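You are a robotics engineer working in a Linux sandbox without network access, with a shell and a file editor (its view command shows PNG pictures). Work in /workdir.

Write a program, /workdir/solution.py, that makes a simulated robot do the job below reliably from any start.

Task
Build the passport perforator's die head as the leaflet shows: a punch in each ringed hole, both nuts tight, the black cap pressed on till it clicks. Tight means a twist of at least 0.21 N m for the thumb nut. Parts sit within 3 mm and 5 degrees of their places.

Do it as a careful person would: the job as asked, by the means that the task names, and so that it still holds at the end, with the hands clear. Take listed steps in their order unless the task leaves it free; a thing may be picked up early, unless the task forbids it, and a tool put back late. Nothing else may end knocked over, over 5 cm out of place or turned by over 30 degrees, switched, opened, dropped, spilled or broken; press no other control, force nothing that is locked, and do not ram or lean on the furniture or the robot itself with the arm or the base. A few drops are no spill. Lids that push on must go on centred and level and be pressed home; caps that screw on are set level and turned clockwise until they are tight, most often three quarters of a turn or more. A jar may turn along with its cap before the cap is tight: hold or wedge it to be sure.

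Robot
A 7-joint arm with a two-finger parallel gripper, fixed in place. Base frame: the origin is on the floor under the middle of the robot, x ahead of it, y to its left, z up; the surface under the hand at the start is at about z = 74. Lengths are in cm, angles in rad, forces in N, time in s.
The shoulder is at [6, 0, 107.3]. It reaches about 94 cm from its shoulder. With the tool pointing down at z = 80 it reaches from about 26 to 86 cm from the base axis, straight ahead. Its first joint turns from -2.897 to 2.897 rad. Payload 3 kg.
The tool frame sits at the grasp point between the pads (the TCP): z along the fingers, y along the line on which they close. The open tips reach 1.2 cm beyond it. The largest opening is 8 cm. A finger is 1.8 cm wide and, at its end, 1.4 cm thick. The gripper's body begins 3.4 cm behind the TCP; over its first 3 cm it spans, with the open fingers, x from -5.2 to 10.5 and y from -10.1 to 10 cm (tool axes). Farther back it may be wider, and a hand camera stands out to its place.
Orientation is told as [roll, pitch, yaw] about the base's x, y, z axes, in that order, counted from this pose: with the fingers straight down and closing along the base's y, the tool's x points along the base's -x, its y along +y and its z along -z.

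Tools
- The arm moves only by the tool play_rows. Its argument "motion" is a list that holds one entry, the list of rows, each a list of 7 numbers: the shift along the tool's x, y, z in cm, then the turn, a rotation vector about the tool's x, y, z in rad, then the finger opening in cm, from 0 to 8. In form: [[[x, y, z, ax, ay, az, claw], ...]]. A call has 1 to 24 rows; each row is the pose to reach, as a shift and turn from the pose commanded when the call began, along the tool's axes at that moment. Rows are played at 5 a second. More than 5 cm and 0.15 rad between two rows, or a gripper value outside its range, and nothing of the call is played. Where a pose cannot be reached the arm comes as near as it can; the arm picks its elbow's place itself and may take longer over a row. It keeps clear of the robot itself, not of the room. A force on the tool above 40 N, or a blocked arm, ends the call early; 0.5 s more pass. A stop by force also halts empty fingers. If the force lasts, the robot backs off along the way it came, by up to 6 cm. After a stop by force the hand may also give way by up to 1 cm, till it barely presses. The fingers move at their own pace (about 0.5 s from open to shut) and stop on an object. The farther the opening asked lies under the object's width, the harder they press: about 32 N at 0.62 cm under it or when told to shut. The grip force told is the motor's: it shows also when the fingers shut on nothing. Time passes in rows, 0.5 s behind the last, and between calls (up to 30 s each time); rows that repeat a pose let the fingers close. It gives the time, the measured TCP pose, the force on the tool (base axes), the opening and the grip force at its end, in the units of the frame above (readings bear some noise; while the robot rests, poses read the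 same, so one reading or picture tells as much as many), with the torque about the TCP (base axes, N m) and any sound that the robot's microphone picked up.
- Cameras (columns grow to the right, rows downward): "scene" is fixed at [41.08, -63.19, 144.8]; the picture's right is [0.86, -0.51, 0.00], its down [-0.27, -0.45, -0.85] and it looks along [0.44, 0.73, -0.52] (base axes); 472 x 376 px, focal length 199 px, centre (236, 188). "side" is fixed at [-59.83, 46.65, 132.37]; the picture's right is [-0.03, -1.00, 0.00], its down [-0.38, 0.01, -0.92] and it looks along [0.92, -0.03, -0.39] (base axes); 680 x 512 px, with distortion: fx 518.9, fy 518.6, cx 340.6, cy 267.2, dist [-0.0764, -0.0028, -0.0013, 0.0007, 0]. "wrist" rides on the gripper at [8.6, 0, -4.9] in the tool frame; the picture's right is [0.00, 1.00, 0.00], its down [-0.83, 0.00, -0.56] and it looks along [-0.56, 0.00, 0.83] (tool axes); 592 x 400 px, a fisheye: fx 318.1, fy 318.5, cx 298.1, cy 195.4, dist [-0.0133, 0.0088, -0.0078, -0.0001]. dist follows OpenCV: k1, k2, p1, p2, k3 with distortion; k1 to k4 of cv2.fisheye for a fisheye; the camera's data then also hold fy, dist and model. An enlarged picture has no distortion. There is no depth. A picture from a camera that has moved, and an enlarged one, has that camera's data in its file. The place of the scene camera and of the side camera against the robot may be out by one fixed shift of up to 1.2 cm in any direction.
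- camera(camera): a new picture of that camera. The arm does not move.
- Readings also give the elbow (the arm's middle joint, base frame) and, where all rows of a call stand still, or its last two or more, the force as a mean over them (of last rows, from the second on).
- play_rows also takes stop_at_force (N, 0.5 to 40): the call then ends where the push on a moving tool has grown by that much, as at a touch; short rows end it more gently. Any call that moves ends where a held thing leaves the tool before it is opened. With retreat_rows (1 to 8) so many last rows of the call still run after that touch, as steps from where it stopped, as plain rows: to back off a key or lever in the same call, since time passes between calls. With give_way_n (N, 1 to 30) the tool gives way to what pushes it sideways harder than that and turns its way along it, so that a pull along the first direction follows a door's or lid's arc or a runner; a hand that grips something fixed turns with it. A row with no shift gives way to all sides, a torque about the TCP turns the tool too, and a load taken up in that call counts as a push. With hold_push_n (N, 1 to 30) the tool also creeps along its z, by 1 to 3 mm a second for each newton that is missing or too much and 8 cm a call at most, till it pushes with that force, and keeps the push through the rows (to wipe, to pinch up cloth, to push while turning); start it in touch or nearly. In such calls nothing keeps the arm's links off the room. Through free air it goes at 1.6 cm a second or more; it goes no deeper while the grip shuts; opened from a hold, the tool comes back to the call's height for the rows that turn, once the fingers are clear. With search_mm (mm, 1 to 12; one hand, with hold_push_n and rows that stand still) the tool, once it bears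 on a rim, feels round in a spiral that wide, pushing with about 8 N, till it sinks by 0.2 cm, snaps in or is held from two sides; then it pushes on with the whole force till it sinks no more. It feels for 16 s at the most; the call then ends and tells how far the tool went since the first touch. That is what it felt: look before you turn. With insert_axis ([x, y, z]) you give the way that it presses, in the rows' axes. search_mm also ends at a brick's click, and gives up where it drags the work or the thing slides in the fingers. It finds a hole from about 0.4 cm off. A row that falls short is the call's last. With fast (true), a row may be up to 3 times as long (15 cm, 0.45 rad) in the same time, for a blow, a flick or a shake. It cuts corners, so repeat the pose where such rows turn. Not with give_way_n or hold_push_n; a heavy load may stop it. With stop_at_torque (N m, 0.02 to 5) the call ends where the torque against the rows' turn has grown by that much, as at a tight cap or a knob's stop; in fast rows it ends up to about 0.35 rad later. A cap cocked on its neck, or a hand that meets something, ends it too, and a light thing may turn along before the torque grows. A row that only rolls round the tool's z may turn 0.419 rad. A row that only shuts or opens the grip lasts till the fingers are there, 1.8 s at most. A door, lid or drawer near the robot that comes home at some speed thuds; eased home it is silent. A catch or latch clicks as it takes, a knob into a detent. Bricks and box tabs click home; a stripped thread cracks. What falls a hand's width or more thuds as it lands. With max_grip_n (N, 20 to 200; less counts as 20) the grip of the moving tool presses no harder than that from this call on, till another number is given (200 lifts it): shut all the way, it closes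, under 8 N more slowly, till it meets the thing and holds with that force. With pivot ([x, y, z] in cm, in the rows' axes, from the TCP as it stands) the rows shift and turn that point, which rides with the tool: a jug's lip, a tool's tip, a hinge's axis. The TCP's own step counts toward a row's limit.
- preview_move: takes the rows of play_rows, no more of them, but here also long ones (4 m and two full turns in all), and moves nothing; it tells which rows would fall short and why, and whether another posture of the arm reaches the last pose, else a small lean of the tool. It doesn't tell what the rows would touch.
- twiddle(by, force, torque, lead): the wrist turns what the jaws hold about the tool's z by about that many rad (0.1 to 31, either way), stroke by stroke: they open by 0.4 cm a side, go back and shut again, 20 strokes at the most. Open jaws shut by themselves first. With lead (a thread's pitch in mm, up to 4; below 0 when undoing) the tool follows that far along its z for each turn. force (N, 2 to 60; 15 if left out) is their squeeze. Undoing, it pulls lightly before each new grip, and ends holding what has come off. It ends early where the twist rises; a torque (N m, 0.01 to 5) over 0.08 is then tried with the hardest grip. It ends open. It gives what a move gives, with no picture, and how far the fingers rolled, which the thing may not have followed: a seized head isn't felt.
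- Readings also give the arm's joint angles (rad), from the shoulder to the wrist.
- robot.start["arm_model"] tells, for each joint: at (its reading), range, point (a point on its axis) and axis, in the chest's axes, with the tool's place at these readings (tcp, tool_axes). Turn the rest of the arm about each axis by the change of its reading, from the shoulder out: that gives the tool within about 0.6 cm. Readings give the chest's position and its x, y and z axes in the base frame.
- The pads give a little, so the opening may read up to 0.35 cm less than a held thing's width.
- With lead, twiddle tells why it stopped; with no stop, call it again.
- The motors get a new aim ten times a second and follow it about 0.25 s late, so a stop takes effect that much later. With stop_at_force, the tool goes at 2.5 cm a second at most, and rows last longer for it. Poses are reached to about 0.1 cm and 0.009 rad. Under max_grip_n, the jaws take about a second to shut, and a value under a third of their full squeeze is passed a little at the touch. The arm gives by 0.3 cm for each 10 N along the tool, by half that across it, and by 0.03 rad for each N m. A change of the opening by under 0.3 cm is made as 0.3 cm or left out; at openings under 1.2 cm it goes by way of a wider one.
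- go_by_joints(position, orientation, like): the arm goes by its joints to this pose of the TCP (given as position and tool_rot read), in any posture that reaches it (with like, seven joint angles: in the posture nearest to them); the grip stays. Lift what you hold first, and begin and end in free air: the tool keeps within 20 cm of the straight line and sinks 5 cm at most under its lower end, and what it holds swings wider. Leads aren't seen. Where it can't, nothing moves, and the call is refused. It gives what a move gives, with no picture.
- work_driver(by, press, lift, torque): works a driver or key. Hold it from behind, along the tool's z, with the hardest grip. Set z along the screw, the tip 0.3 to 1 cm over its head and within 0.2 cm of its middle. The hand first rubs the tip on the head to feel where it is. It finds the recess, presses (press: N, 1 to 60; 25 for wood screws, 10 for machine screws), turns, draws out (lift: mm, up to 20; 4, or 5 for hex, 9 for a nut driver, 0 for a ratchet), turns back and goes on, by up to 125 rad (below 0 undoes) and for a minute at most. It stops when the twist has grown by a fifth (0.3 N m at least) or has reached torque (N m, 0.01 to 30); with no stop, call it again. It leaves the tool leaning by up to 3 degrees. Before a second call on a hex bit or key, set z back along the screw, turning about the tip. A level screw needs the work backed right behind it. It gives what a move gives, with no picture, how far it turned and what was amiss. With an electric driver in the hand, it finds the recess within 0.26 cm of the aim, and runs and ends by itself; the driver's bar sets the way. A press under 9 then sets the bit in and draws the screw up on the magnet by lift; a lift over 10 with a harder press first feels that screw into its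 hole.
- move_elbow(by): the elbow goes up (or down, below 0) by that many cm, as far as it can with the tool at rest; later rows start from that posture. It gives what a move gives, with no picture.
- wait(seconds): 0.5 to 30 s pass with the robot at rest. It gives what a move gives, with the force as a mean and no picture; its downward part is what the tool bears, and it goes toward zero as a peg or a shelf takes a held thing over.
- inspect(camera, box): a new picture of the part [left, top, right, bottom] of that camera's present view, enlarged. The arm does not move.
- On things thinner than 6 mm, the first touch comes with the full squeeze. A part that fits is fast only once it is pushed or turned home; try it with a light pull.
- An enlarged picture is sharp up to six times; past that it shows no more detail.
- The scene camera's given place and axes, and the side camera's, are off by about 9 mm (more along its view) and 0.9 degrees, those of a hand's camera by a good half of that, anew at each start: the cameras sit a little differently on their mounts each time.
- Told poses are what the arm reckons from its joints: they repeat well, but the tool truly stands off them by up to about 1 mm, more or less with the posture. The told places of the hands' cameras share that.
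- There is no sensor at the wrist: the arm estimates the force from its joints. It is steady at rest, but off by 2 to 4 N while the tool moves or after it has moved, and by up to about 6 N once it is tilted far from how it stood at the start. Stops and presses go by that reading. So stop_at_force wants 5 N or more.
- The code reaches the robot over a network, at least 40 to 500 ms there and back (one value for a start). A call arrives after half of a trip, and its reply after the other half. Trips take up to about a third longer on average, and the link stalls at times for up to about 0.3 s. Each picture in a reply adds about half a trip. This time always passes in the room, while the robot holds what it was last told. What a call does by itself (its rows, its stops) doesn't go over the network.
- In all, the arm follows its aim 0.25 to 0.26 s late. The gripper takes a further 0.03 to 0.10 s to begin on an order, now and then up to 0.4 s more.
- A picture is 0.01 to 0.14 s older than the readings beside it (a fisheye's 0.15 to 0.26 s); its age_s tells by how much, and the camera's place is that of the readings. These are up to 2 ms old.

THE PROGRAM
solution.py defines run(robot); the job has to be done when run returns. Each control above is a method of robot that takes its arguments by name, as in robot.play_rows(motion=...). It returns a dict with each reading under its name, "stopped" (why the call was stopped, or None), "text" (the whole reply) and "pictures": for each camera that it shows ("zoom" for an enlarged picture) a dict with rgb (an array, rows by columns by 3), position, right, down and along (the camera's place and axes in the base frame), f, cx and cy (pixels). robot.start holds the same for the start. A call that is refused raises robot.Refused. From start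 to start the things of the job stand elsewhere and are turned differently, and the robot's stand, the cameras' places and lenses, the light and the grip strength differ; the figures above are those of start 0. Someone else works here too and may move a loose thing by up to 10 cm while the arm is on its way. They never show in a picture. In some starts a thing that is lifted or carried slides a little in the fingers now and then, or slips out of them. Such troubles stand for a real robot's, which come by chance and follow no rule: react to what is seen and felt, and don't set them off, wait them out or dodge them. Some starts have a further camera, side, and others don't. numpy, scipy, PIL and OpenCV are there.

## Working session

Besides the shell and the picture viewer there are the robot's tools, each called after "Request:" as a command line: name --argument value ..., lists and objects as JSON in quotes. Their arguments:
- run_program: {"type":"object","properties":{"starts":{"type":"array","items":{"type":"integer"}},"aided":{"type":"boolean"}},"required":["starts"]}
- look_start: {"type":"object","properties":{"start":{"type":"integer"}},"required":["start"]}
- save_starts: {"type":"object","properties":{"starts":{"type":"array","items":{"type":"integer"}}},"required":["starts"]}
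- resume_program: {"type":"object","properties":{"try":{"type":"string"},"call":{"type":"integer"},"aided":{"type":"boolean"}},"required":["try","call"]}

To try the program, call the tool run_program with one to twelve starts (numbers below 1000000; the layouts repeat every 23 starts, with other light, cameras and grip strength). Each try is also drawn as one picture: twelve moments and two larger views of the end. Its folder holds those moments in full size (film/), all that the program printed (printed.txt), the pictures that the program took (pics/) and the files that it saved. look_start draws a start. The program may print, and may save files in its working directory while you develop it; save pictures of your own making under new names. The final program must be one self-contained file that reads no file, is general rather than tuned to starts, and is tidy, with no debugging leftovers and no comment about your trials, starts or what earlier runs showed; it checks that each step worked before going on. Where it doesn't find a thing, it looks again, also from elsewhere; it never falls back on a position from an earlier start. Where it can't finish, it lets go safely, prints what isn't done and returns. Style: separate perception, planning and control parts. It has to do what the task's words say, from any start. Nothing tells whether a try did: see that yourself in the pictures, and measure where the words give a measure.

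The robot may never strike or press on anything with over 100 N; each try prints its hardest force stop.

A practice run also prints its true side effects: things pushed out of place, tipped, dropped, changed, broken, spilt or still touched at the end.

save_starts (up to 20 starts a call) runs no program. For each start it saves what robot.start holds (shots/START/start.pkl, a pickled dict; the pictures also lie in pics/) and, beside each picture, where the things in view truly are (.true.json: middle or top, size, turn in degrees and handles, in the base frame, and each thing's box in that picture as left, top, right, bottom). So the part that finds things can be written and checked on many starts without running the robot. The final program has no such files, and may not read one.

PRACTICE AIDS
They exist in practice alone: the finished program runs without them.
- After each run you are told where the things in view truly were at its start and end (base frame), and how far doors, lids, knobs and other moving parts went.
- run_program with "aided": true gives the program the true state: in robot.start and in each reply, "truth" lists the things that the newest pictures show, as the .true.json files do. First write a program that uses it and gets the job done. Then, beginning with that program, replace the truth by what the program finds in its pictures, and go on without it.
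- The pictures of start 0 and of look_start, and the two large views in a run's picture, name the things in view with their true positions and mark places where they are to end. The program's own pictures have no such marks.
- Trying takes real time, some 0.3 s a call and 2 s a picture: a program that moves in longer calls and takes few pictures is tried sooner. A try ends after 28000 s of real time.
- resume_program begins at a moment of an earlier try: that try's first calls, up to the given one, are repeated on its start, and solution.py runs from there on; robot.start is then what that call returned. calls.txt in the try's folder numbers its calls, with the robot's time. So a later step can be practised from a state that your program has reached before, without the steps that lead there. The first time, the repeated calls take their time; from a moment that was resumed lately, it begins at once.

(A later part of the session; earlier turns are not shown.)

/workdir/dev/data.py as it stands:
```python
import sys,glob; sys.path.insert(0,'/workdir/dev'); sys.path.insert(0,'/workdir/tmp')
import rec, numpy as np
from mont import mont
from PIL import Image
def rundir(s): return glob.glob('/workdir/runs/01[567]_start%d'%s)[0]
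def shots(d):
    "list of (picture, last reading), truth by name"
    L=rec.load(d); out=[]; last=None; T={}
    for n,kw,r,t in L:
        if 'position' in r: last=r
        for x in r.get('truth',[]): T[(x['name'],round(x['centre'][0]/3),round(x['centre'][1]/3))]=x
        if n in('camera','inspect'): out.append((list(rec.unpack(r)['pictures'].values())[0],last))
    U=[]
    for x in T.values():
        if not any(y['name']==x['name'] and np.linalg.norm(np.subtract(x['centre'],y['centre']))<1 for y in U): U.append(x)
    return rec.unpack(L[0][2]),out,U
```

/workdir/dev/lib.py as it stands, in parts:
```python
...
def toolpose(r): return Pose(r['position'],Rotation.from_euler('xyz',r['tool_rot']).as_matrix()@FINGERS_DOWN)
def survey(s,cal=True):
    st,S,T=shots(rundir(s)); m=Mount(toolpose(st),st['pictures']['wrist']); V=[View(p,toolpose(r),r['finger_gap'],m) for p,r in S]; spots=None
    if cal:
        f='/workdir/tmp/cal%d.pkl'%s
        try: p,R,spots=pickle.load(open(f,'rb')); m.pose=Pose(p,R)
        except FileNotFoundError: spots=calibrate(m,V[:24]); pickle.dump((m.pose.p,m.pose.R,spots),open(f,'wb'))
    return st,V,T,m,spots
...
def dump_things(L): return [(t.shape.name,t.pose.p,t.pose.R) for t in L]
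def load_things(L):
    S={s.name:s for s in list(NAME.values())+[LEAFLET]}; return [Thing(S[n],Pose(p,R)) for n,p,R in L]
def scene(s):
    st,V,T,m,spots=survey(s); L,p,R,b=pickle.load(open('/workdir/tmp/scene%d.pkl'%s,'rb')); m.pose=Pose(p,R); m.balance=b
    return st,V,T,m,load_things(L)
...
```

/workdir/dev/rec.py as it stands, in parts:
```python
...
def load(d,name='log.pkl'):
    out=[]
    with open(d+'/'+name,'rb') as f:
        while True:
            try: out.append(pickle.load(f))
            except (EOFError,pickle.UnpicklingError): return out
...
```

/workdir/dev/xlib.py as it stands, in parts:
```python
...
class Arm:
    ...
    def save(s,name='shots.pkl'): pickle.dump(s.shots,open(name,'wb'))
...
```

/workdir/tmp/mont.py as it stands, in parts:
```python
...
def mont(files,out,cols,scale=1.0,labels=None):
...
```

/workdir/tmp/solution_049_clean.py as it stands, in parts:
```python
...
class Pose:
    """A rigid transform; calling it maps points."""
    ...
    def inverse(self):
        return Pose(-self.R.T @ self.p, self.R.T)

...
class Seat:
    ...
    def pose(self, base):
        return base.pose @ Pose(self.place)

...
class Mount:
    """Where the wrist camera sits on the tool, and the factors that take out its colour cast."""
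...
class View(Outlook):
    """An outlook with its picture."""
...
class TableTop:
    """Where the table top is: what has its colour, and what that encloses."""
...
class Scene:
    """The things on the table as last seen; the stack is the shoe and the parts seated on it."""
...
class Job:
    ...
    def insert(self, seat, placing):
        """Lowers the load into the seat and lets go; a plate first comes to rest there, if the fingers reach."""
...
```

View /workdir/tmp/a.png

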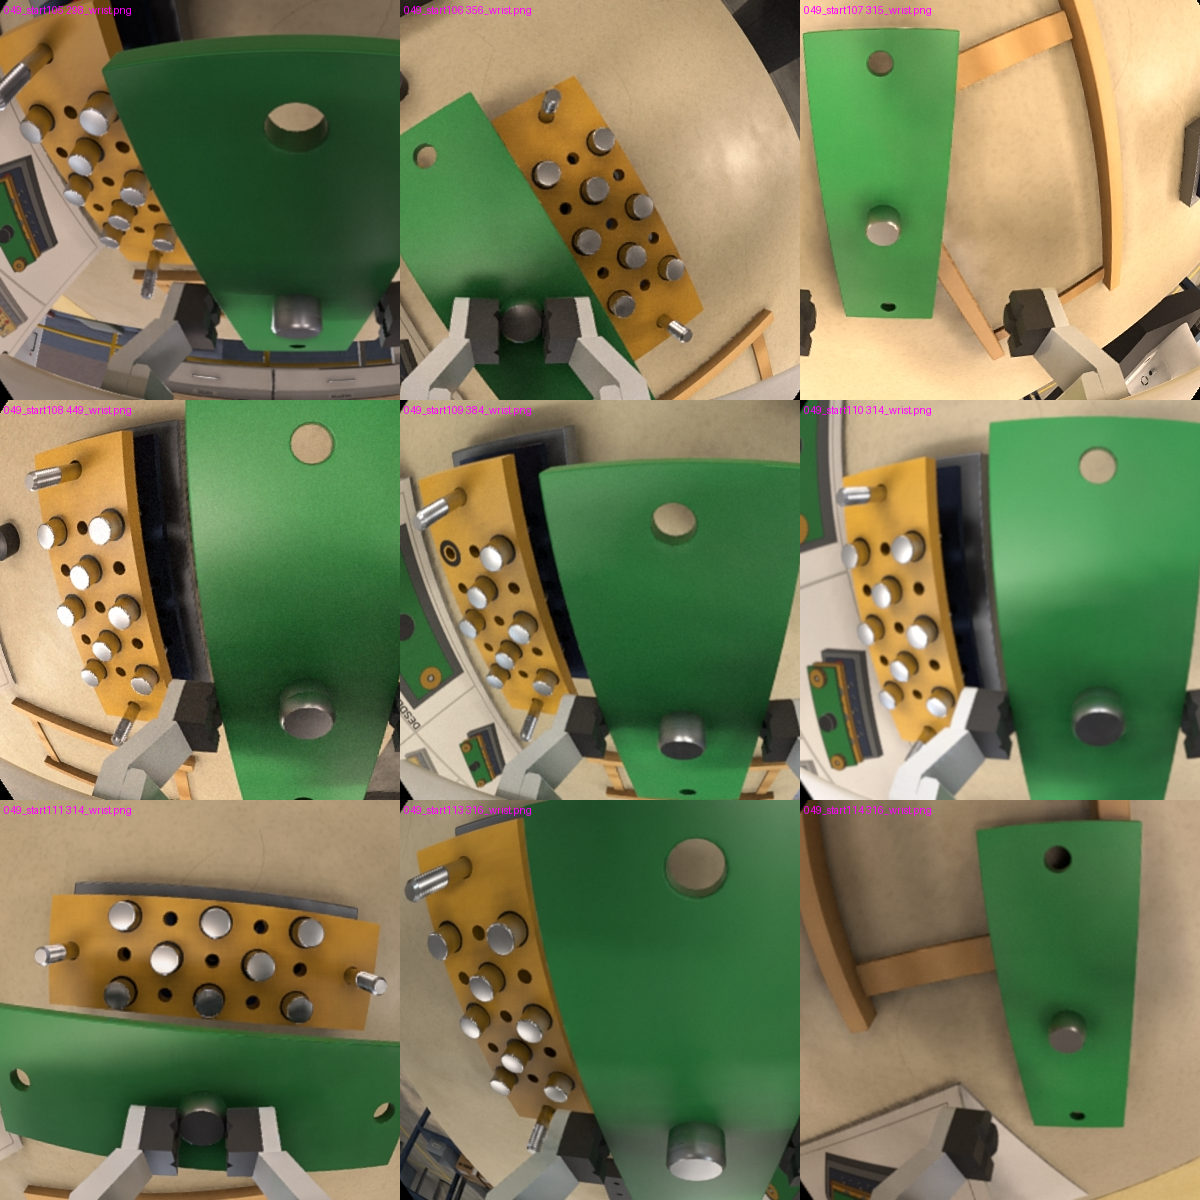

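```bash
cd /workdir; cat > dev/before_plate.py <<'E'
"before_plate.py prefix [starts]: the last sight of the holder before the backing plate covers it -> tmp/a.png"
import sys,glob,os,numpy as np,cv2
from PIL import Image, ImageDraw
runs=sorted(glob.glob('/workdir/runs/'+sys.argv[1]+'_start*'),key=lambda p:int(p.split('start')[1]))
if len(sys.argv)>2: runs=[r for r in runs if r.split('start')[1] in sys.argv[2].split(',')]
tiles=[]
for r in runs:
    best=None
    for p in sorted(glob.glob(r+'/pics/*_wrist.png'),key=lambda p:-int(os.path.basename(p).split('_')[0])):
        a=np.asarray(Image.open(p).convert('RGB')).astype(float)+5
        orange=((a[...,0]>1.2*a[...,1])&(a[...,0]>2.3*a[...,2])&(a[...,0]>70)).astype(np.uint8)
        n,lab,st,_=cv2.connectedComponentsWithStats(orange)
        if n<2: continue
        k=1+st[1:,4].argmax(); cs,h=cv2.findContours((lab==k).astype(np.uint8),cv2.RETR_CCOMP,cv2.CHAIN_APPROX_NONE)
        holes=sum(cv2.contourArea(c)>25 for c,i in zip(cs,h[0]) if i[3]>=0)
        if st[k,4]>5000 and holes>=6: best=(p,st[k]); break
    if best is None: print('none',r); continue
    p,(x,y,w,h,_)=best; S=int(min(400,max(w,h)+50)); x0=int(np.clip(x+w/2-S/2,0,592-S)); y0=int(np.clip(y+h/2-S/2,0,400-S))
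    im=Image.open(p).convert('RGB').crop((x0,y0,x0+S,y0+S)).resize((320,320))
    ImageDraw.Draw(im).text((4,4),os.path.basename(r)+' '+os.path.basename(p)[:3],fill=(255,0,255)); tiles.append(im)
n=5 if len(tiles)>12 else 4
out=Image.new('RGB',(320*n,320*((len(tiles)+n-1)//n)))
for i,t in enumerate(tiles): out.paste(t,((i%n)*320,(i//n)*320))
out.save('/workdir/tmp/a.png')
E
timeout 500 python dev/before_plate.py 049; cp tmp/a.png tmp/b.png; timeout 400 python dev/before_plate.py '04[67]'
```

```text
(no output)
```

View /workdir/tmp/b.png

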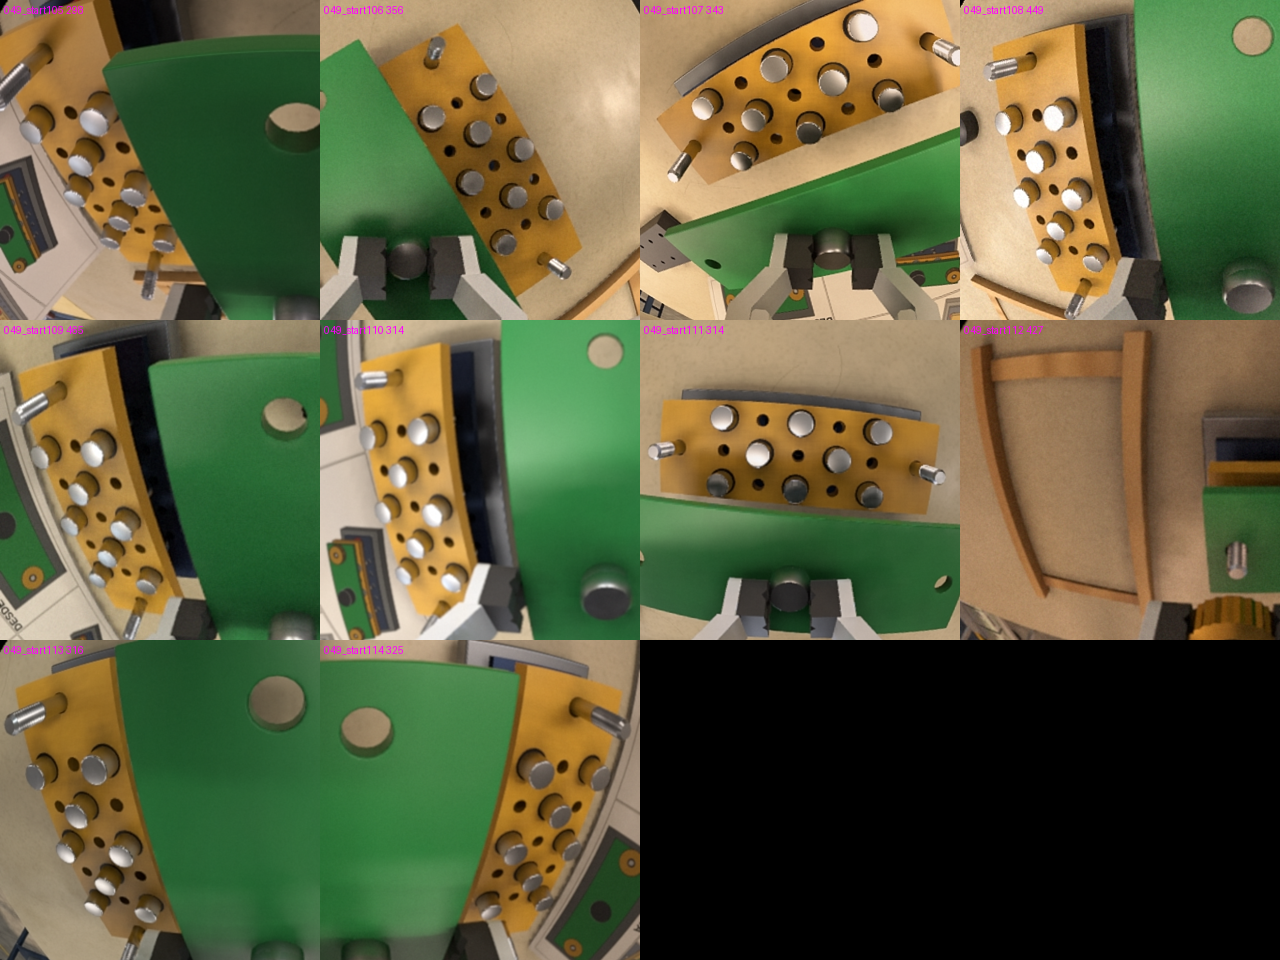

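View /workdir/tmp/a.png

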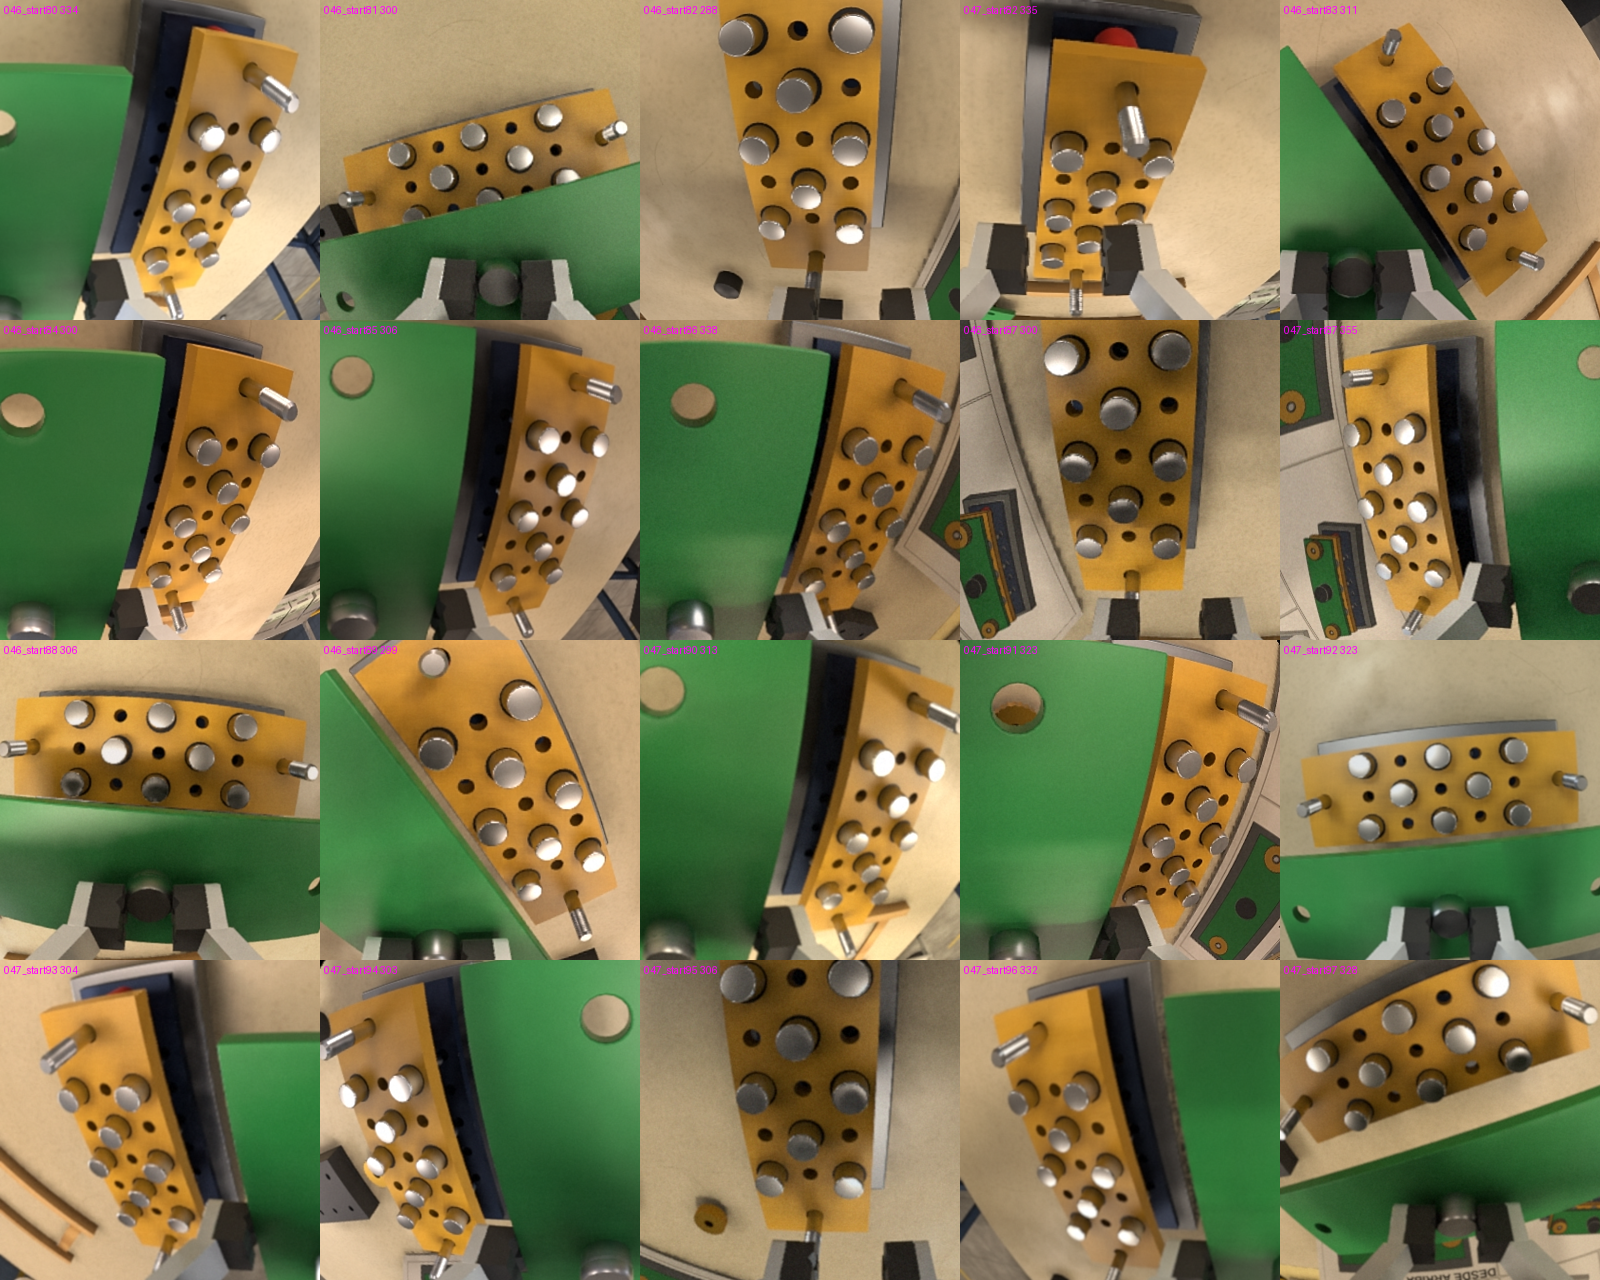

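```bash
cd /workdir; cat dev/lib.py | cut -c1-240; cat src/37_calib.py src/40_detect.py; cat runs/049_start112/pics/325_zoom.json; ls runs/049_start112/pics/*.png | head -30 | xargs -n1 basename | tr '\n' ' '
```

```text
"dev: the program's modules plus helpers"
import sys,glob,time,pickle; sys.path.insert(0,'/workdir/dev')
from data import *
for _f in sorted(glob.glob('/workdir/src/[1-9]*.py')): exec(compile(open(_f).read(),_f,'exec'))
np.set_printoptions(precision=3,suppress=True,linewidth=200)
def toolpose(r): return Pose(r['position'],Rotation.from_euler('xyz',r['tool_rot']).as_matrix()@FINGERS_DOWN)
def survey(s,cal=True):
    st,S,T=shots(rundir(s)); m=Mount(toolpose(st),st['pictures']['wrist']); V=[View(p,toolpose(r),r['finger_gap'],m) for p,r in S]; spots=None
    if cal:
        f='/workdir/tmp/cal%d.pkl'%s
        try: p,R,spots=pickle.load(open(f,'rb')); m.pose=Pose(p,R)
        except FileNotFoundError: spots=calibrate(m,V[:24]); pickle.dump((m.pose.p,m.pose.R,spots),open(f,'wb'))
    return st,V,T,m,spots
NAME={'die shoe':SHOE,'die plate':DIE_PLATE,'punch holder':HOLDER,'backing plate':BACKING_PLATE,'die punch':PUNCH,'urethane spring':SPRING,'thumb nut':NUT,'strike cap':CAP,'punch block':BLOCK,'die plate rest':REST}
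def err(t,T):
    mid=t.pose(UP*(4.5 if t.shape is SHOE else t.shape.height/2)); c=[mid-x['centre'] for x in T if NAME.get(x['name']) is t.shape]
    return min(c,key=np.linalg.norm) if c else None
def dump_things(L): return [(t.shape.name,t.pose.p,t.pose.R) for t in L]
def load_things(L):
    S={s.name:s for s in list(NAME.values())+[LEAFLET]}; return [Thing(S[n],Pose(p,R)) for n,p,R in L]
def scene(s):
    st,V,T,m,spots=survey(s); L,p,R,b=pickle.load(open('/workdir/tmp/scene%d.pkl'%s,'rb')); m.pose=Pose(p,R); m.balance=b
    return st,V,T,m,load_things(L)
def draw(view,things,scale=2,box=None,col=(255,0,255)):
    im=cv2.resize(view.rgb,None,fx=scale,fy=scale,interpolation=cv2.INTER_CUBIC)
    for t in things:
        S=Sighting(view,t.shape,t.pose,[o for o in things if o is not t])
        for u in (S.pixels+.5)*scale-.5: cv2.circle(im,(int(u[0]*16),int(u[1]*16)),12,col,-1,cv2.LINE_AA,4)
    if box is not None:
        c,h=box; u=((view.pixels(np.array(c,float))+.5)*scale).astype(int); h=int(h*scale); im=cv2.copyMakeBorder(im,h,h,h,h,cv2.BORDER_CONSTANT)[max(0,u[1]):u[1]+2*h,max(0,u[0]):u[0]+2*h]
    return Image.fromarray(im)
def best_view(V,c):
    c=np.array(c,float); return min((v for v in V if v.lens.covers(v.pixels(c),60) and v.shows(c[None])[0]),key=lambda v:np.linalg.norm(v.camera.p-c))
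def layout(s):
    st,K,tb=pickle.load(open('/workdir/tmp/layouts.pkl','rb'))[s]; table=TableTop.__new__(TableTop); vars(table).update(tb)
    return Kinematics(st),load_things(K),table
def match_features(views):
    """Rays to the same spots in pairs of views: the two views' numbers and the two rays."""
    sift, matcher = cv2.SIFT_create(500, contrastThreshold=0.02), cv2.BFMatcher()
    found = []
    for view in views:
        keys, looks = sift.detectAndCompute(view.rgb, view.uncovered())
        found.append((view.lens.rays(np.array([key.pt for key in keys]) - 0.25), looks) if len(keys) > 8 else None)
    matches = []
    for i, j in itertools.combinations(range(len(views)), 2):
        if found[i] and found[j] and 5 < views[i].camera.distance(views[j].camera) < 36:
            pairs = matcher.knnMatch(found[i][1], found[j][1], k=2)
            matches += [(i, j, *found[i][0][best.queryIdx], *found[j][0][best.trainIdx])
                        for best, second in pairs if best.distance < 0.7 * second.distance]
    matches = np.array(matches).reshape(-1, 8)
    return matches[:, 0].astype(int), matches[:, 1].astype(int), matches[:, 2:5], matches[:, 5:]


def centre_on_fingers(mount, views):
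    """Shifts the mount so that the fingers, which stand still in all views, show where they are."""
    still = views[0].but(screens=[], rgb=np.median([view.rgb for view in views], axis=0).astype(np.uint8))
    matcher = Matcher(finger_fronts(still.gap), [still], axes=still.camera.R)
    pose, support = matcher.fit(still.tool, (0.25, 0.25, 0.6, 0, 0, 0))
    if support > 0.6:
        mount.pose = mount.pose.shifted(-still.tool.inverse()(pose.p))


def calibrate(mount, views):
    """Sets the mount so that matched rays meet, those to the floor at its height; returns the spots where they do."""
    first, second, first_rays, second_rays = match_features(views)

    def triangulate(on_tool):
        cameras = [view.tool @ on_tool for view in views]
        places, axes = np.array([c.p for c in cameras]), np.array([c.R for c in cameras])
        a = np.einsum("nij,nj->ni", axes[first], first_rays)
        b = np.einsum("nij,nj->ni", axes[second], second_rays)
        base, normal = places[second] - places[first], np.cross(a, b)
        spread = np.hypot(*(np.linalg.norm(np.cross(base, ray), axis=1) for ray in (a, b)))
        depth = (np.cross(base, b) * normal).sum(1) / (normal * normal).sum(1)
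        miss = (base * normal).sum(1) / spread * mount.lens.focal[0]
        return miss, depth, places[first] + a * depth[:, None]

    def errors(change):
        miss, _, spots = triangulate(mount.nominal @ Pose.of(change))
        return np.r_[miss[use], 0.35 * spots[on_floor, 2], 0.3 * change / doubt]

    change = np.zeros(6)
    doubt = np.array([1, 1, 1, 0.02, 0.02, 0.02])
    for scale in (4.0, 1.2, 0.5):
        miss, depth, spots = triangulate(mount.nominal @ Pose.of(change))
        use = (abs(miss) < 4 * scale) & (depth > 5)
        on_floor = use & (abs(spots[:, 2]) < 3 + 2 * scale)
        change = least_squares(errors, change, loss="cauchy", f_scale=scale, x_scale=doubt).x
    mount.pose = mount.nominal @ Pose.of(change)
    centre_on_fingers(mount, views)
    miss, depth, spots = triangulate(mount.pose)
    return spots[(abs(miss) < 0.8) & (depth > 5)]


def adjust(mount, views, things, doubt):
    """Corrects the mount, by the fingers and by things that stand on the table, and the things' places with it."""
    level = np.array([0.3, 0.3, 0, 0, 0, 0.03])
    fingers = finger_fronts(views[0].gap)
    for reach in (0.35, 0.25, 0.15, 0.1, 0.06):
        blocks = [Matcher(thing.shape, views, [t for t in things if t is not thing]).equations(thing.pose, reach)
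                  for thing in things]
        on_hand = np.vstack([Sighting(view, fingers, view.tool, []).equations(min(reach, 0.2)) for view in views[::2]])
        rows = np.vstack(blocks + [on_hand])
        slopes = np.c_[rows[:, 6:12] * doubt, block_diag(*(block[:, :6] * level for block in blocks), on_hand[:, :0])]
        steps = robust_step(slopes, rows[:, 12], np.zeros(slopes.shape[1])).reshape(-1, 6)
        mount.pose = mount.pose @ Pose.of(steps[0] * doubt)
        for thing, step in zip(things, steps[1:]):
            thing.pose = thing.pose.nudged(step * level)
class Overview:
    """The views laid over each other on level planes above a floor: edges at a plane's height coincide."""

    CELL = 0.2
    HEIGHTS = (0.7, 1.6, 2.45, 3.7)

    def __init__(self, views, low, high, hiding=(), floor=TABLE):
        self.origin, self.floor = np.array(low, float), floor
        self.size = tuple(int(n) for n in (np.array(high) - low) / self.CELL)
        self.edges = np.zeros((len(self.HEIGHTS), *self.size[::-1], 3), np.float32)
        self.colour = np.zeros((*self.size[::-1], 4), np.float32)
        for view in views:
            self.add(view, hiding)
        self.coverage = self.colour[..., 3]
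        self.colour = self.colour[..., :3] / (self.coverage[..., None] + 1e-3) * views[0].mount.balance
        self.edges = self.edges[..., :2] / (self.edges[..., 2:] + 0.6)

    def add(self, view, hiding):
        foot, above = view.camera.p[:2], view.camera.p[2] - self.floor
        half = 300
        cell = 1.15 * above / half
        offsets = np.stack(np.meshgrid(*[np.arange(-half, half + 1, 10) * cell] * 2), -1)
        coarse = view.pixels(np.dstack([foot + offsets, np.full(offsets.shape[:2], self.floor)]))
        grid = np.stack(np.meshgrid(*[np.arange(2 * half + 1, dtype=np.float32) / 10] * 2), -1)
        pixels = sample(coarse.astype(np.float32), grid)
        plan = sample(view.rgb, pixels, cv2.INTER_CUBIC)
        weight = cv2.erode(sample(view.uncovered(hiding), pixels, cv2.INTER_NEAREST), np.ones((9, 9), np.uint8))
        weight = weight * ramp(np.hypot(*(grid * 10 - half).T), half, 0.6 * half).astype(np.float32)
        edges = cv2.GaussianBlur(np.dstack([edge_field(plan) * weight[..., None], weight]), (0, 0), 0.7)

        def laid(image, height):
            zoom = cell * (1 - height / above) / self.CELL
            shift = (foot - self.origin) / self.CELL - zoom * half
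            return cv2.warpAffine(image, np.c_[zoom * np.eye(2), shift], self.size)

        for plane, height in zip(self.edges, self.HEIGHTS):
            plane += laid(edges, height)
        self.colour += laid(np.dstack([plan * weight[..., None], weight]), 1.2)

    def response(self, planes, curves, pose, coarseness):
        """At each cell, how well the curves' edges show, turned as in the pose and set there."""
        points, ways = joined(curves)
        points, ways = pose(points), unit((ways @ pose.R.T)[:, :2])
        levels = abs(points[:, 2:] - self.HEIGHTS).argmin(1)
        half = int(abs(points[:, :2]).max() / (self.CELL * coarseness)) + 2
        kernels = np.zeros((len(planes), 2, 2 * half + 1, 2 * half + 1), np.float32)
        cells = points[:, :2] / (self.CELL * coarseness) + half
        for corner in itertools.product((0, 1), repeat=2):
            near = np.floor(cells).astype(int) + corner
            share = (1 - abs(cells - near)).prod(1) / len(points)
            np.add.at(kernels, (levels, 0, *near.T[::-1]), share * (ways[:, 1] ** 2 - ways[:, 0] ** 2))
            np.add.at(kernels, (levels, 1, *near.T[::-1]), share * -2 * ways[:, 0] * ways[:, 1])
        return coarseness * sum(cv2.filter2D(planes[level][k], -1, kernels[level, k])
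                                for level in set(levels) for k in (0, 1))

    def spread(self, plane, shape, pose, coarseness):
        """At each cell, a plane's mean under the shape, turned as in the pose and set there."""
        outline = pose(shape.cloud)[:, :2] * 0.85 / (self.CELL * coarseness)
        half = int(abs(outline).max()) + 1
        kernel = np.zeros((2 * half + 1,) * 2, np.float32)
        cv2.fillConvexPoly(kernel, cv2.convexHull(np.rint(outline + half).astype(np.int32)), 1)
        return cv2.filter2D(plane, -1, kernel / kernel.sum())

    def candidates(self, shape, postures, count, taken, table):
        """The likeliest poses of a shape in any of the postures, over the table and away from things already found."""
        coarseness = 1 if shape.radius < 3 else 2
        unexplained = 1 - self.footprints(taken)
        planes = [[shrunk(plane[..., k] * unexplained, coarseness) for k in (0, 1)] for plane in self.edges]
        paint = shape.paint and shape.paint(shrunk(self.colour, coarseness)).astype(np.float32)
        best, choice = -1, 0
        for k, (pose, curves) in enumerate(postures):
            score = self.response(planes, curves, pose, coarseness)
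            too_thin = shape is PUNCH and pose.tilt < 0.5 and pose.p[2] > -1
            if shape.paint and not too_thin:
                score *= 0.15 + 0.85 * self.spread(paint, shape, pose, coarseness)
            choice, best = np.where(score > best, k, choice), np.maximum(score, best)
        rows, columns = np.nonzero((best == maximum_filter(best, 7)) & (best > 0.02))
        places = self.origin + (np.c_[columns, rows] * coarseness + (coarseness - 1) / 2) * self.CELL
        order = [k for k in np.argsort(-best[rows, columns]) if table.inset(places[k]) > -1.5][:count]
        return [postures[choice[rows[k], columns[k]]][0].shifted((*places[k], self.floor)) for k in order]

    def table_colour(self):
        """The colour of the table top, which is the large bright area."""
        colours = self.colour[self.coverage > 0.5]
        brightness = colours.sum(1)
        return np.median(colours[brightness > np.percentile(brightness, 70)], axis=0)

    def footprints(self, things):
        """A mask of the cells where the things rise over the floor."""
        mask = np.zeros(self.size[::-1], np.float32)
        for points in (thing.pose(solid.surface(0.6)) for thing in things for solid in thing.shape.solids):
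            if points[:, 2].max() > self.floor + 0.3:
                cells = np.rint((points[:, :2] - self.origin) / self.CELL).astype(np.int32)
                cv2.fillConvexPoly(mask, cv2.convexHull(cells), 1)
        return cv2.dilate(mask, np.ones((3, 3), np.uint8))


def shrunk(image, factor):
    return image if factor == 1 else cv2.resize(image, None, fx=1 / factor, fy=1 / factor, interpolation=cv2.INTER_AREA)


{"position": [42.75, 47.06, 95.0], "right": [-0.9182, -0.3962, -0.001], "down": [-0.3309, 0.7685, -0.5477], "along": [0.2178, -0.5026, -0.8367], "f": 1001.5, "cx": 322.0, "cy": -183.2, "age_s": 0.189}000_scene.png 000_side.png 000_wrist.png 001_wrist.png 003_wrist.png 005_wrist.png 008_wrist.png 010_wrist.png 013_wrist.png 015_wrist.png 018_wrist.png 020_wrist.png 022_wrist.png 025_wrist.png 027_wrist.png 029_wrist.png 032_wrist.png 035_wrist.png 037_wrist.png 039_wrist.png 042_wrist.png 044_wrist.png 048_wrist.png 057_wrist.png 067_wrist.png 071_wrist.png 080_wrist.png 081_zoom.png 090_wrist.png 093_wrist.png 
```

```bash
cd /workdir; sed -n 1,178p src/20_parts.py; sed -n 226,258p src/20_parts.py; sed -n 294,315p src/20_parts.py
```

```text
# =====================================================================================
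# The parts and the hand: solids for planning, edges for seeing
# =====================================================================================

TABLE = 74.0


def crossing(points, rays, axis, low, high):
    """Where rays enter and leave the layer between two values of one coordinate."""
    slope = np.where(abs(rays[:, axis]) < 1e-9, 1e-9, rays[:, axis])
    a, b = (low - points[:, axis]) / slope, (high - points[:, axis]) / slope
    return np.minimum(a, b), np.maximum(a, b)


class Box:
    """A solid with faces along the axes."""

    def __init__(self, xs, ys, zs):
        self.low, self.high = np.sort([xs, ys, zs], axis=1).T.astype(float)

    def grown(self, margin):
        return Box(*np.c_[self.low - margin, self.high + margin])

    def corners(self):
        return np.array(list(itertools.product(*zip(self.low, self.high))))

    def surface(self, spacing):
        ticks = [np.linspace(a, b, int((b - a) / spacing) + 2) for a, b in zip(self.low, self.high)]
        grid = np.stack(np.meshgrid(*ticks), -1).reshape(-1, 3)
        return grid[((grid == self.low) | (grid == self.high)).any(1)]

    def distance(self, points):
        return np.linalg.norm(np.maximum(np.maximum(self.low - points, points - self.high), 0), axis=-1)

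    def blocks(self, points, rays, margin):
        layers = np.array([crossing(points, rays, k, self.low[k] - margin, self.high[k] + margin) for k in range(3)])
        return np.maximum(layers[:, 0].max(0), 0) < np.minimum(layers[:, 1].min(0), 1)

    def silhouette(self, eye):
        return []


class Cylinder:
    """An upright solid cylinder."""

    def __init__(self, radius, bottom, top, x=0.0, y=0.0):
        self.radius, self.bottom, self.top, self.centre = radius, bottom, top, np.array([x, y])

    def grown(self, margin):
        return Cylinder(self.radius + margin, self.bottom - margin, self.top + margin, *self.centre)

    def surface(self, spacing):
        heights = np.linspace(self.bottom, self.top, int((self.top - self.bottom) / spacing) + 2)
        rings = [(self.radius, z) for z in heights]
        rings += [(r, z) for r in np.arange(0, self.radius, spacing) for z in (self.bottom, self.top)]
        return np.vstack([circle(r, z, *self.centre, count=int(9 * r / spacing) + 2)[0] for r, z in rings])

    def distance(self, points):
        outward = np.linalg.norm(points[..., :2] - self.centre, axis=-1) - self.radius
        upward = np.maximum(self.bottom - points[..., 2], points[..., 2] - self.top)
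        return np.hypot(np.maximum(outward, 0), np.maximum(upward, 0))

    def blocks(self, points, rays, margin):
        enter, leave = crossing(points, rays, 2, self.bottom - margin, self.top + margin)
        off, flat = points[:, :2] - self.centre, rays[:, :2]
        a, b = (flat * flat).sum(1) + 1e-12, (off * flat).sum(1)
        root = np.sqrt(np.maximum(b * b - a * ((off * off).sum(1) - (self.radius + margin) ** 2), 0))
        return np.maximum(np.maximum(enter, (-b - root) / a), 0) < np.minimum(np.minimum(leave, (root - b) / a), 1)

    def silhouette(self, eye):
        """The two lines in which the wall ends as seen from an eye, with fewer points if they are seen end-on."""
        off = eye[:2] - self.centre
        side = np.arccos(min(1, self.radius / (np.linalg.norm(off) + 1e-9)))
        spacing = max(0.16, 0.055 * abs(eye[2] - self.top) / (np.linalg.norm(off) + 1e-9))
        lines = []
        for angle in np.arctan2(off[1], off[0]) + np.array([-side, side]):
            x, y = self.centre + self.radius * np.array([np.cos(angle), np.sin(angle)])
            lines.append(line((x, y, self.bottom), (x, y, self.top), spacing))
        return lines


def circle(radius, z, x=0.0, y=0.0, count=None):
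    """Points on a level circle, and its direction at each."""
    angles = np.linspace(0, 2 * np.pi, count or int(8 + 24 * radius), endpoint=False)
    cos, sin = np.cos(angles), np.sin(angles)
    return np.c_[x + radius * cos, y + radius * sin, z + 0 * cos], np.c_[-sin, cos, 0 * cos]


def line(start, end, spacing=0.4):
    """Points on a line, and its direction at each."""
    start, span = np.array(start, float), np.subtract(end, start)
    count = int(np.linalg.norm(span) / spacing) + 1
    return start + span * (np.arange(count)[:, None] + 0.5) / count, np.tile(unit(span), (count, 1))


def rectangle(half_x, half_y, z, x=0.0, y=0.0):
    corners = [(x + i * half_x, y + j * half_y, z) for i, j in ((1, 1), (-1, 1), (-1, -1), (1, -1))]
    return [line(corners[k - 1], corners[k]) for k in range(4)]


def joined(curves):
    return np.vstack([points for points, _ in curves]), np.vstack([ways for _, ways in curves])


class Shape:
    """A kind of thing, with its origin in the middle of its underside.

    `top` are the edges that show from above, `edges` the further ones; `paint` tells how well
    colours suit it, as a number from 0 to 1.
    """

    def __init__(self, name, solids, top=(), edges=(), paint=None, spacing=0.4, count=1):
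        self.name, self.solids, self.paint, self.count = name, solids, paint, count
        self.top, self.edges = list(top), list(top) + list(edges)
        self.cloud = np.vstack([solid.surface(spacing) for solid in solids])
        self.core = np.vstack([solid.grown(-0.14).surface(spacing) for solid in solids])
        self.bounds = Box(*np.c_[self.cloud.min(0), self.cloud.max(0)])
        self.height = self.bounds.high[2]
        self.radius = np.linalg.norm(self.cloud[:, :2], axis=1).max()
        self.round = all(isinstance(solid, Cylinder) for solid in solids)

    def blocks(self, points, eye, margin):
        return np.any([solid.blocks(points, eye - points, margin) for solid in self.solids], axis=0)

    def outline(self, eye):
        """The edge points that show from an eye, and the edges' directions."""
        points, ways = joined(self.edges + [curve for solid in self.solids for curve in solid.silhouette(eye)])
        seen = ~self.blocks(points, eye, -0.012)
        return points[seen], ways[seen]


@dataclass(eq=False)
class Thing:
    shape: Shape
    pose: Pose

    @property
    def middle(self):
        return self.pose(UP * self.shape.height / 2)

    def cloud(self):
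        return self.pose(self.shape.cloud)

    def reached(self, points, depth):
        """Whether any of the points lies that deep in the thing."""
        local = self.pose.inverse()(points)
        return any(solid.grown(-depth).distance(local).min() == 0 for solid in self.shape.solids)

    def hides(self, points, eye, margin=-0.012):
        back = self.pose.inverse()
        return self.shape.blocks(back(points), back(eye), margin)


class Group:
    """Things that move as one, seen as one shape with the origin of the first."""

    name, paint, round = "stack", None, False

    def __init__(self, things):
        self.members = [Thing(thing.shape, things[0].pose.inverse() @ thing.pose) for thing in things]
        self.radius, self.height = things[0].shape.radius, things[0].shape.height

    def outline(self, eye):
        curves = [(member.pose, member.shape.outline(member.pose.inverse()(eye))) for member in self.members]
        points, ways = joined([(pose(points), ways @ pose.R.T) for pose, (points, ways) in curves])
        seen = ~np.any([member.hides(points, eye) for member in self.members], axis=0)
        return points[seen], ways[seen]


def ramp(value, low, high):
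    return np.clip((value - low) / (high - low), 0, 1)


def painted(*colour, hue=0.3, gloss=0.0):
    """Tells how well colours match this one, give or take some hue; a glossy one varies more in brightness."""
    def match(rgb):
        ratios = np.log((rgb + 8.0) / (np.array(colour, np.float32) + 8.0))
        return ramp(np.ptp(ratios, axis=-1), 2 * hue, hue) * ramp(abs(ratios.mean(-1)) - gloss, 0.8, 0.45)
             [*(Box((x - 0.6, x + 0.6), (-12.5, 12.5), (0, 1.4)) for x in (-6.2, 6.2)),
              *(Box((-5.6, 5.6), (y - 0.8, y + 0.8), (0, 0.6)) for y in (-10.5, 10.5))],
             [*rectangle(0.6, 12.5, 1.4, -6.2), *rectangle(0.6, 12.5, 1.4, 6.2),
              *rectangle(5.6, 0.8, 0.6, 0, -10.5), *rectangle(5.6, 0.8, 0.6, 0, 10.5)])
LEAFLET_LEAN = np.radians(30)
LEAFLET = Shape("leaflet", [Box((-21, 21), (0, 0.4), (0.5, 30.5)), Box((-21, 21), (0.4, 17), (2, 11))], [],
                [line((-21, 0, 0.5), (21, 0, 0.5), 1), *(line((x, 0, 0.5), (x, 0, 24), 0.5) for x in (-21, 21))],
                spacing=1.2)

PLATES = (DIE_PLATE, HOLDER, BACKING_PLATE)
REVERSIBLE = (SPRING, DIE_PLATE)


def alike(pose, shape, turns=36):
    """The poses in which a part looks the same as in this one."""
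    sides = [pose] + [pose @ Pose(shape.height * UP, turn((np.pi, 0, 0)))] * (shape in REVERSIBLE)
    yaws = np.linspace(0, 2 * np.pi, turns if shape.round else 2, endpoint=False)
    return [side @ Pose.level(0, 0, 0, yaw) for side in sides for yaw in yaws]


def turned_over(pose, shape):
    """The pose of a punch, nut or plate that is the other way up, with its widest piece in the same place."""
    height = shape.solids[1].bottom + shape.solids[1].top if shape.round else shape.solids[0].high[2]
    return pose @ Pose(height * UP, turn((np.pi, 0, 0)))


@dataclass(eq=False)
class Seat:
    """Where a part goes on its base.

    It begins to engage `entry` over that place, may drop home from `drop` over it, and is later
    screwed down by `sink`.
    """
def finger_boxes(gap):
    """The fingers in the tool's frame at an opening; the tips come first."""
    steps = [(0.9, 0.0, 1.45, -0.6, 1.2), (1.0, 0.3, 2.0, -1.4, -0.6), (1.1, 0.3, 2.8, -3.4, -1.4)]
    return [Box((-half, half), (side * (gap / 2 + inner), side * (gap / 2 + outer)), (top, bottom))
            for half, inner, outer, top, bottom in steps for side in (-1, 1)]


def finger_fronts(gap):
    """The edges that the finger tips turn to the camera, in the tool's frame."""
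    ends = [((0.1, 0.93), (0.85, 0.93)), ((0.92, -0.4), (0.92, 0.85)), ((1.415, -0.4), (1.415, 0.7))]
    edges = [line(*((0.958, side * (gap / 2 + y), z) for y, z in pair), 0.12) for pair in ends for side in (-1, 1)]
    return Shape("fingers", finger_boxes(gap)[:2], edges)


HAND_BOXES = [Box((-2.1, 2.1), (-10.2, 10.2), (-7.4, -3.4)),    # The gripper's body, from the front to the back.
              Box((-3.3, 3.3), (-5.0, 5.0), (-7.4, -5.2)),
              Box((-3.3, 3.3), (-10.4, 10.4), (-10.6, -7.4)),
              Box((-5.25, -2.1), (-2.2, 2.2), (-10.6, -4.5)),   # Its plug.
              Box((8.6, 10.2), (-1.6, 1.6), (-5.7, -4.85)),     # The camera and its bracket.
              Box((7.1, 11.0), (-1.6, 1.6), (-7.3, -5.6)),
              Box((3.0, 11.5), (-2.2, 2.2), (-12.0, -7.3)),
              Box((-5.5, 5.5), (-5.5, 5.5), (-27.0, -10.6))]    # The wrist.
```

```bash
cd /workdir; cat > dev/clean.py <<'E'
"clean.py: views from the pictures of a clean run (no log)"
import sys; sys.path.insert(0,'/workdir/dev')
from lib import *
import json,os
class Clean:
    def __init__(s,run):
        s.d=glob.glob('/workdir/runs/'+run)[0]; s.names=sorted(os.path.basename(p)[:-4] for p in glob.glob(s.d+'/pics/*.png') if 'wrist' in p or 'zoom' in p)
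        st,S,T=shots(rundir(0)); s.nom=Mount(toolpose(st),st['pictures']['wrist']).nominal
        p=s.pic('001_wrist'); s.m=Mount(s.tool(p),p); f='/workdir/tmp/clean_%s.pkl'%run
        if os.path.exists(f):
            p,R,b,L,tb=pickle.load(open(f,'rb')); s.m.pose=Pose(p,R); s.m.balance=b; s.scene=Scene(); s.scene.things=load_things(L); s.scene.table=TableTop.__new__(TableTop); vars(s.scene.table).update(tb)
        else:
            V=[s.view(n,8.0) for n in s.names[2:21]]; s.scene=Scene(); P=np.array([v.tool.p[:2] for v in V]); s.scene.survey(V,P.min(0)-35,P.max(0)+35)
            pickle.dump((s.m.pose.p,s.m.pose.R,s.m.balance,dump_things(s.scene.things),vars(s.scene.table)),open(f,'wb'))
    def pic(s,n):
        p=json.load(open(s.d+'/pics/'+n+'.json')); p['rgb']=np.asarray(Image.open(s.d+'/pics/'+n+'.png').convert('RGB')); return p
    def tool(s,p):
        return Pose(p['position'],Rotation.from_matrix(np.array([p['right'],p['down'],p['along']]).T).as_matrix())@s.nom.inverse()
    def view(s,n,gap,load=None):
        p=s.pic(n); w=s.pic('%03d_wrist'%(int(n[:3])-1)) if 'zoom' in n else p
        return View(p,s.tool(w),gap,s.m,load)
E
cat > tmp/c1.py <<'E'
import sys; sys.path.insert(0,'/workdir/dev')
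from clean import *
C=Clean('049_start112'); sc=C.scene
print([(t.shape.name[:5],np.round(t.middle,1).tolist()) for t in sc.things][:5], len(sc.things))
for n in ['315_wrist','324_wrist','339_wrist']:
    v=C.view(n,1.2); print(n,v.tool.p,v.tool.R[:,2],v.tool.R[:,0])
ims=[Image.open(C.d+'/pics/'+n+'.png').convert('RGB') for n in ['315_wrist','316_zoom','325_zoom','297_zoom']]
mont([i.resize((int(i.width*500/i.height),500)) for i in ims],'/workdir/tmp/a.png',2,1,['315','316','325','297'])
E
export OMP_NUM_THREADS=1 OPENBLAS_NUM_THREADS=1; timeout 500 python tmp/c1.py; grep -n "def squeezed" -A22 src/*.py | cut -c1-170
```

```text
[('die s', [48.0, 44.0, 78.4]), ('punch', [70.8, 21.2, 75.2]), ('sprin', [53.7, 6.1, 75.2]), ('sprin', [39.4, 22.4, 75.2]), ('cap', [78.8, 7.8, 75.0])] 20
315_wrist [54.33  12.643 81.703] [-0.079  0.258 -0.963] [ 0.273 -0.923 -0.27 ]
324_wrist [43.198 46.017 85.188] [ 0.366 -0.848 -0.384] [ 0.15  -0.353  0.924]
339_wrist [43.091 46.017 86.374] [ 0.357 -0.796 -0.489] [ 0.186 -0.452  0.872]
src/55_plan.py:151:def squeezed(grip, shape):
src/55_plan.py-152-    """The grip once the pads have squared and centred the part."""
src/55_plan.py-153-    axis = grip.R[:, 2]
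src/55_plan.py-154-    squared = unit(axis * ([0, 1, 0] if abs(axis[1]) > 0.7 else [1, 0, 1]))
src/55_plan.py-155-    grip = Pose(R=turn(np.cross(axis, squared))) @ grip
src/55_plan.py-156-    return grip.shifted([0, -grip(UP * shape.height / 2)[1], 0])
src/55_plan.py-157-
src/55_plan.py-158-
src/55_plan.py-159-def touching(spot, axes):
src/55_plan.py-160-    """The pose in which the shut fingers touch a spot with the lowest part of their tips."""
src/55_plan.py-161-    return Pose(spot, axes) @ Pose((*np.clip(8 * axes[2, :2], -1, 1) * (0.9, 1.4), -1.2))
src/55_plan.py-162-
src/55_plan.py-163-
src/55_plan.py-164-def box_gaps(boxes, points):
src/55_plan.py-165-    """The distance of each point (a column) from the nearest box."""
src/55_plan.py-166-    beyond = (np.maximum(box.low[:, None] - points, points - box.high[:, None]) for box in boxes)
src/55_plan.py-167-    return np.sqrt(np.min([(np.maximum(way, 0) ** 2).sum(0) for way in beyond], axis=0))
src/55_plan.py-168-
src/55_plan.py-169-
src/55_plan.py-170-BODY_BOXES = [box.grown(0.25) for box in HAND_BOXES]
src/55_plan.py-171-BODY_CORNERS = np.vstack([box.corners() for box in BODY_BOXES])
src/55_plan.py-172-
src/55_plan.py-173-
```

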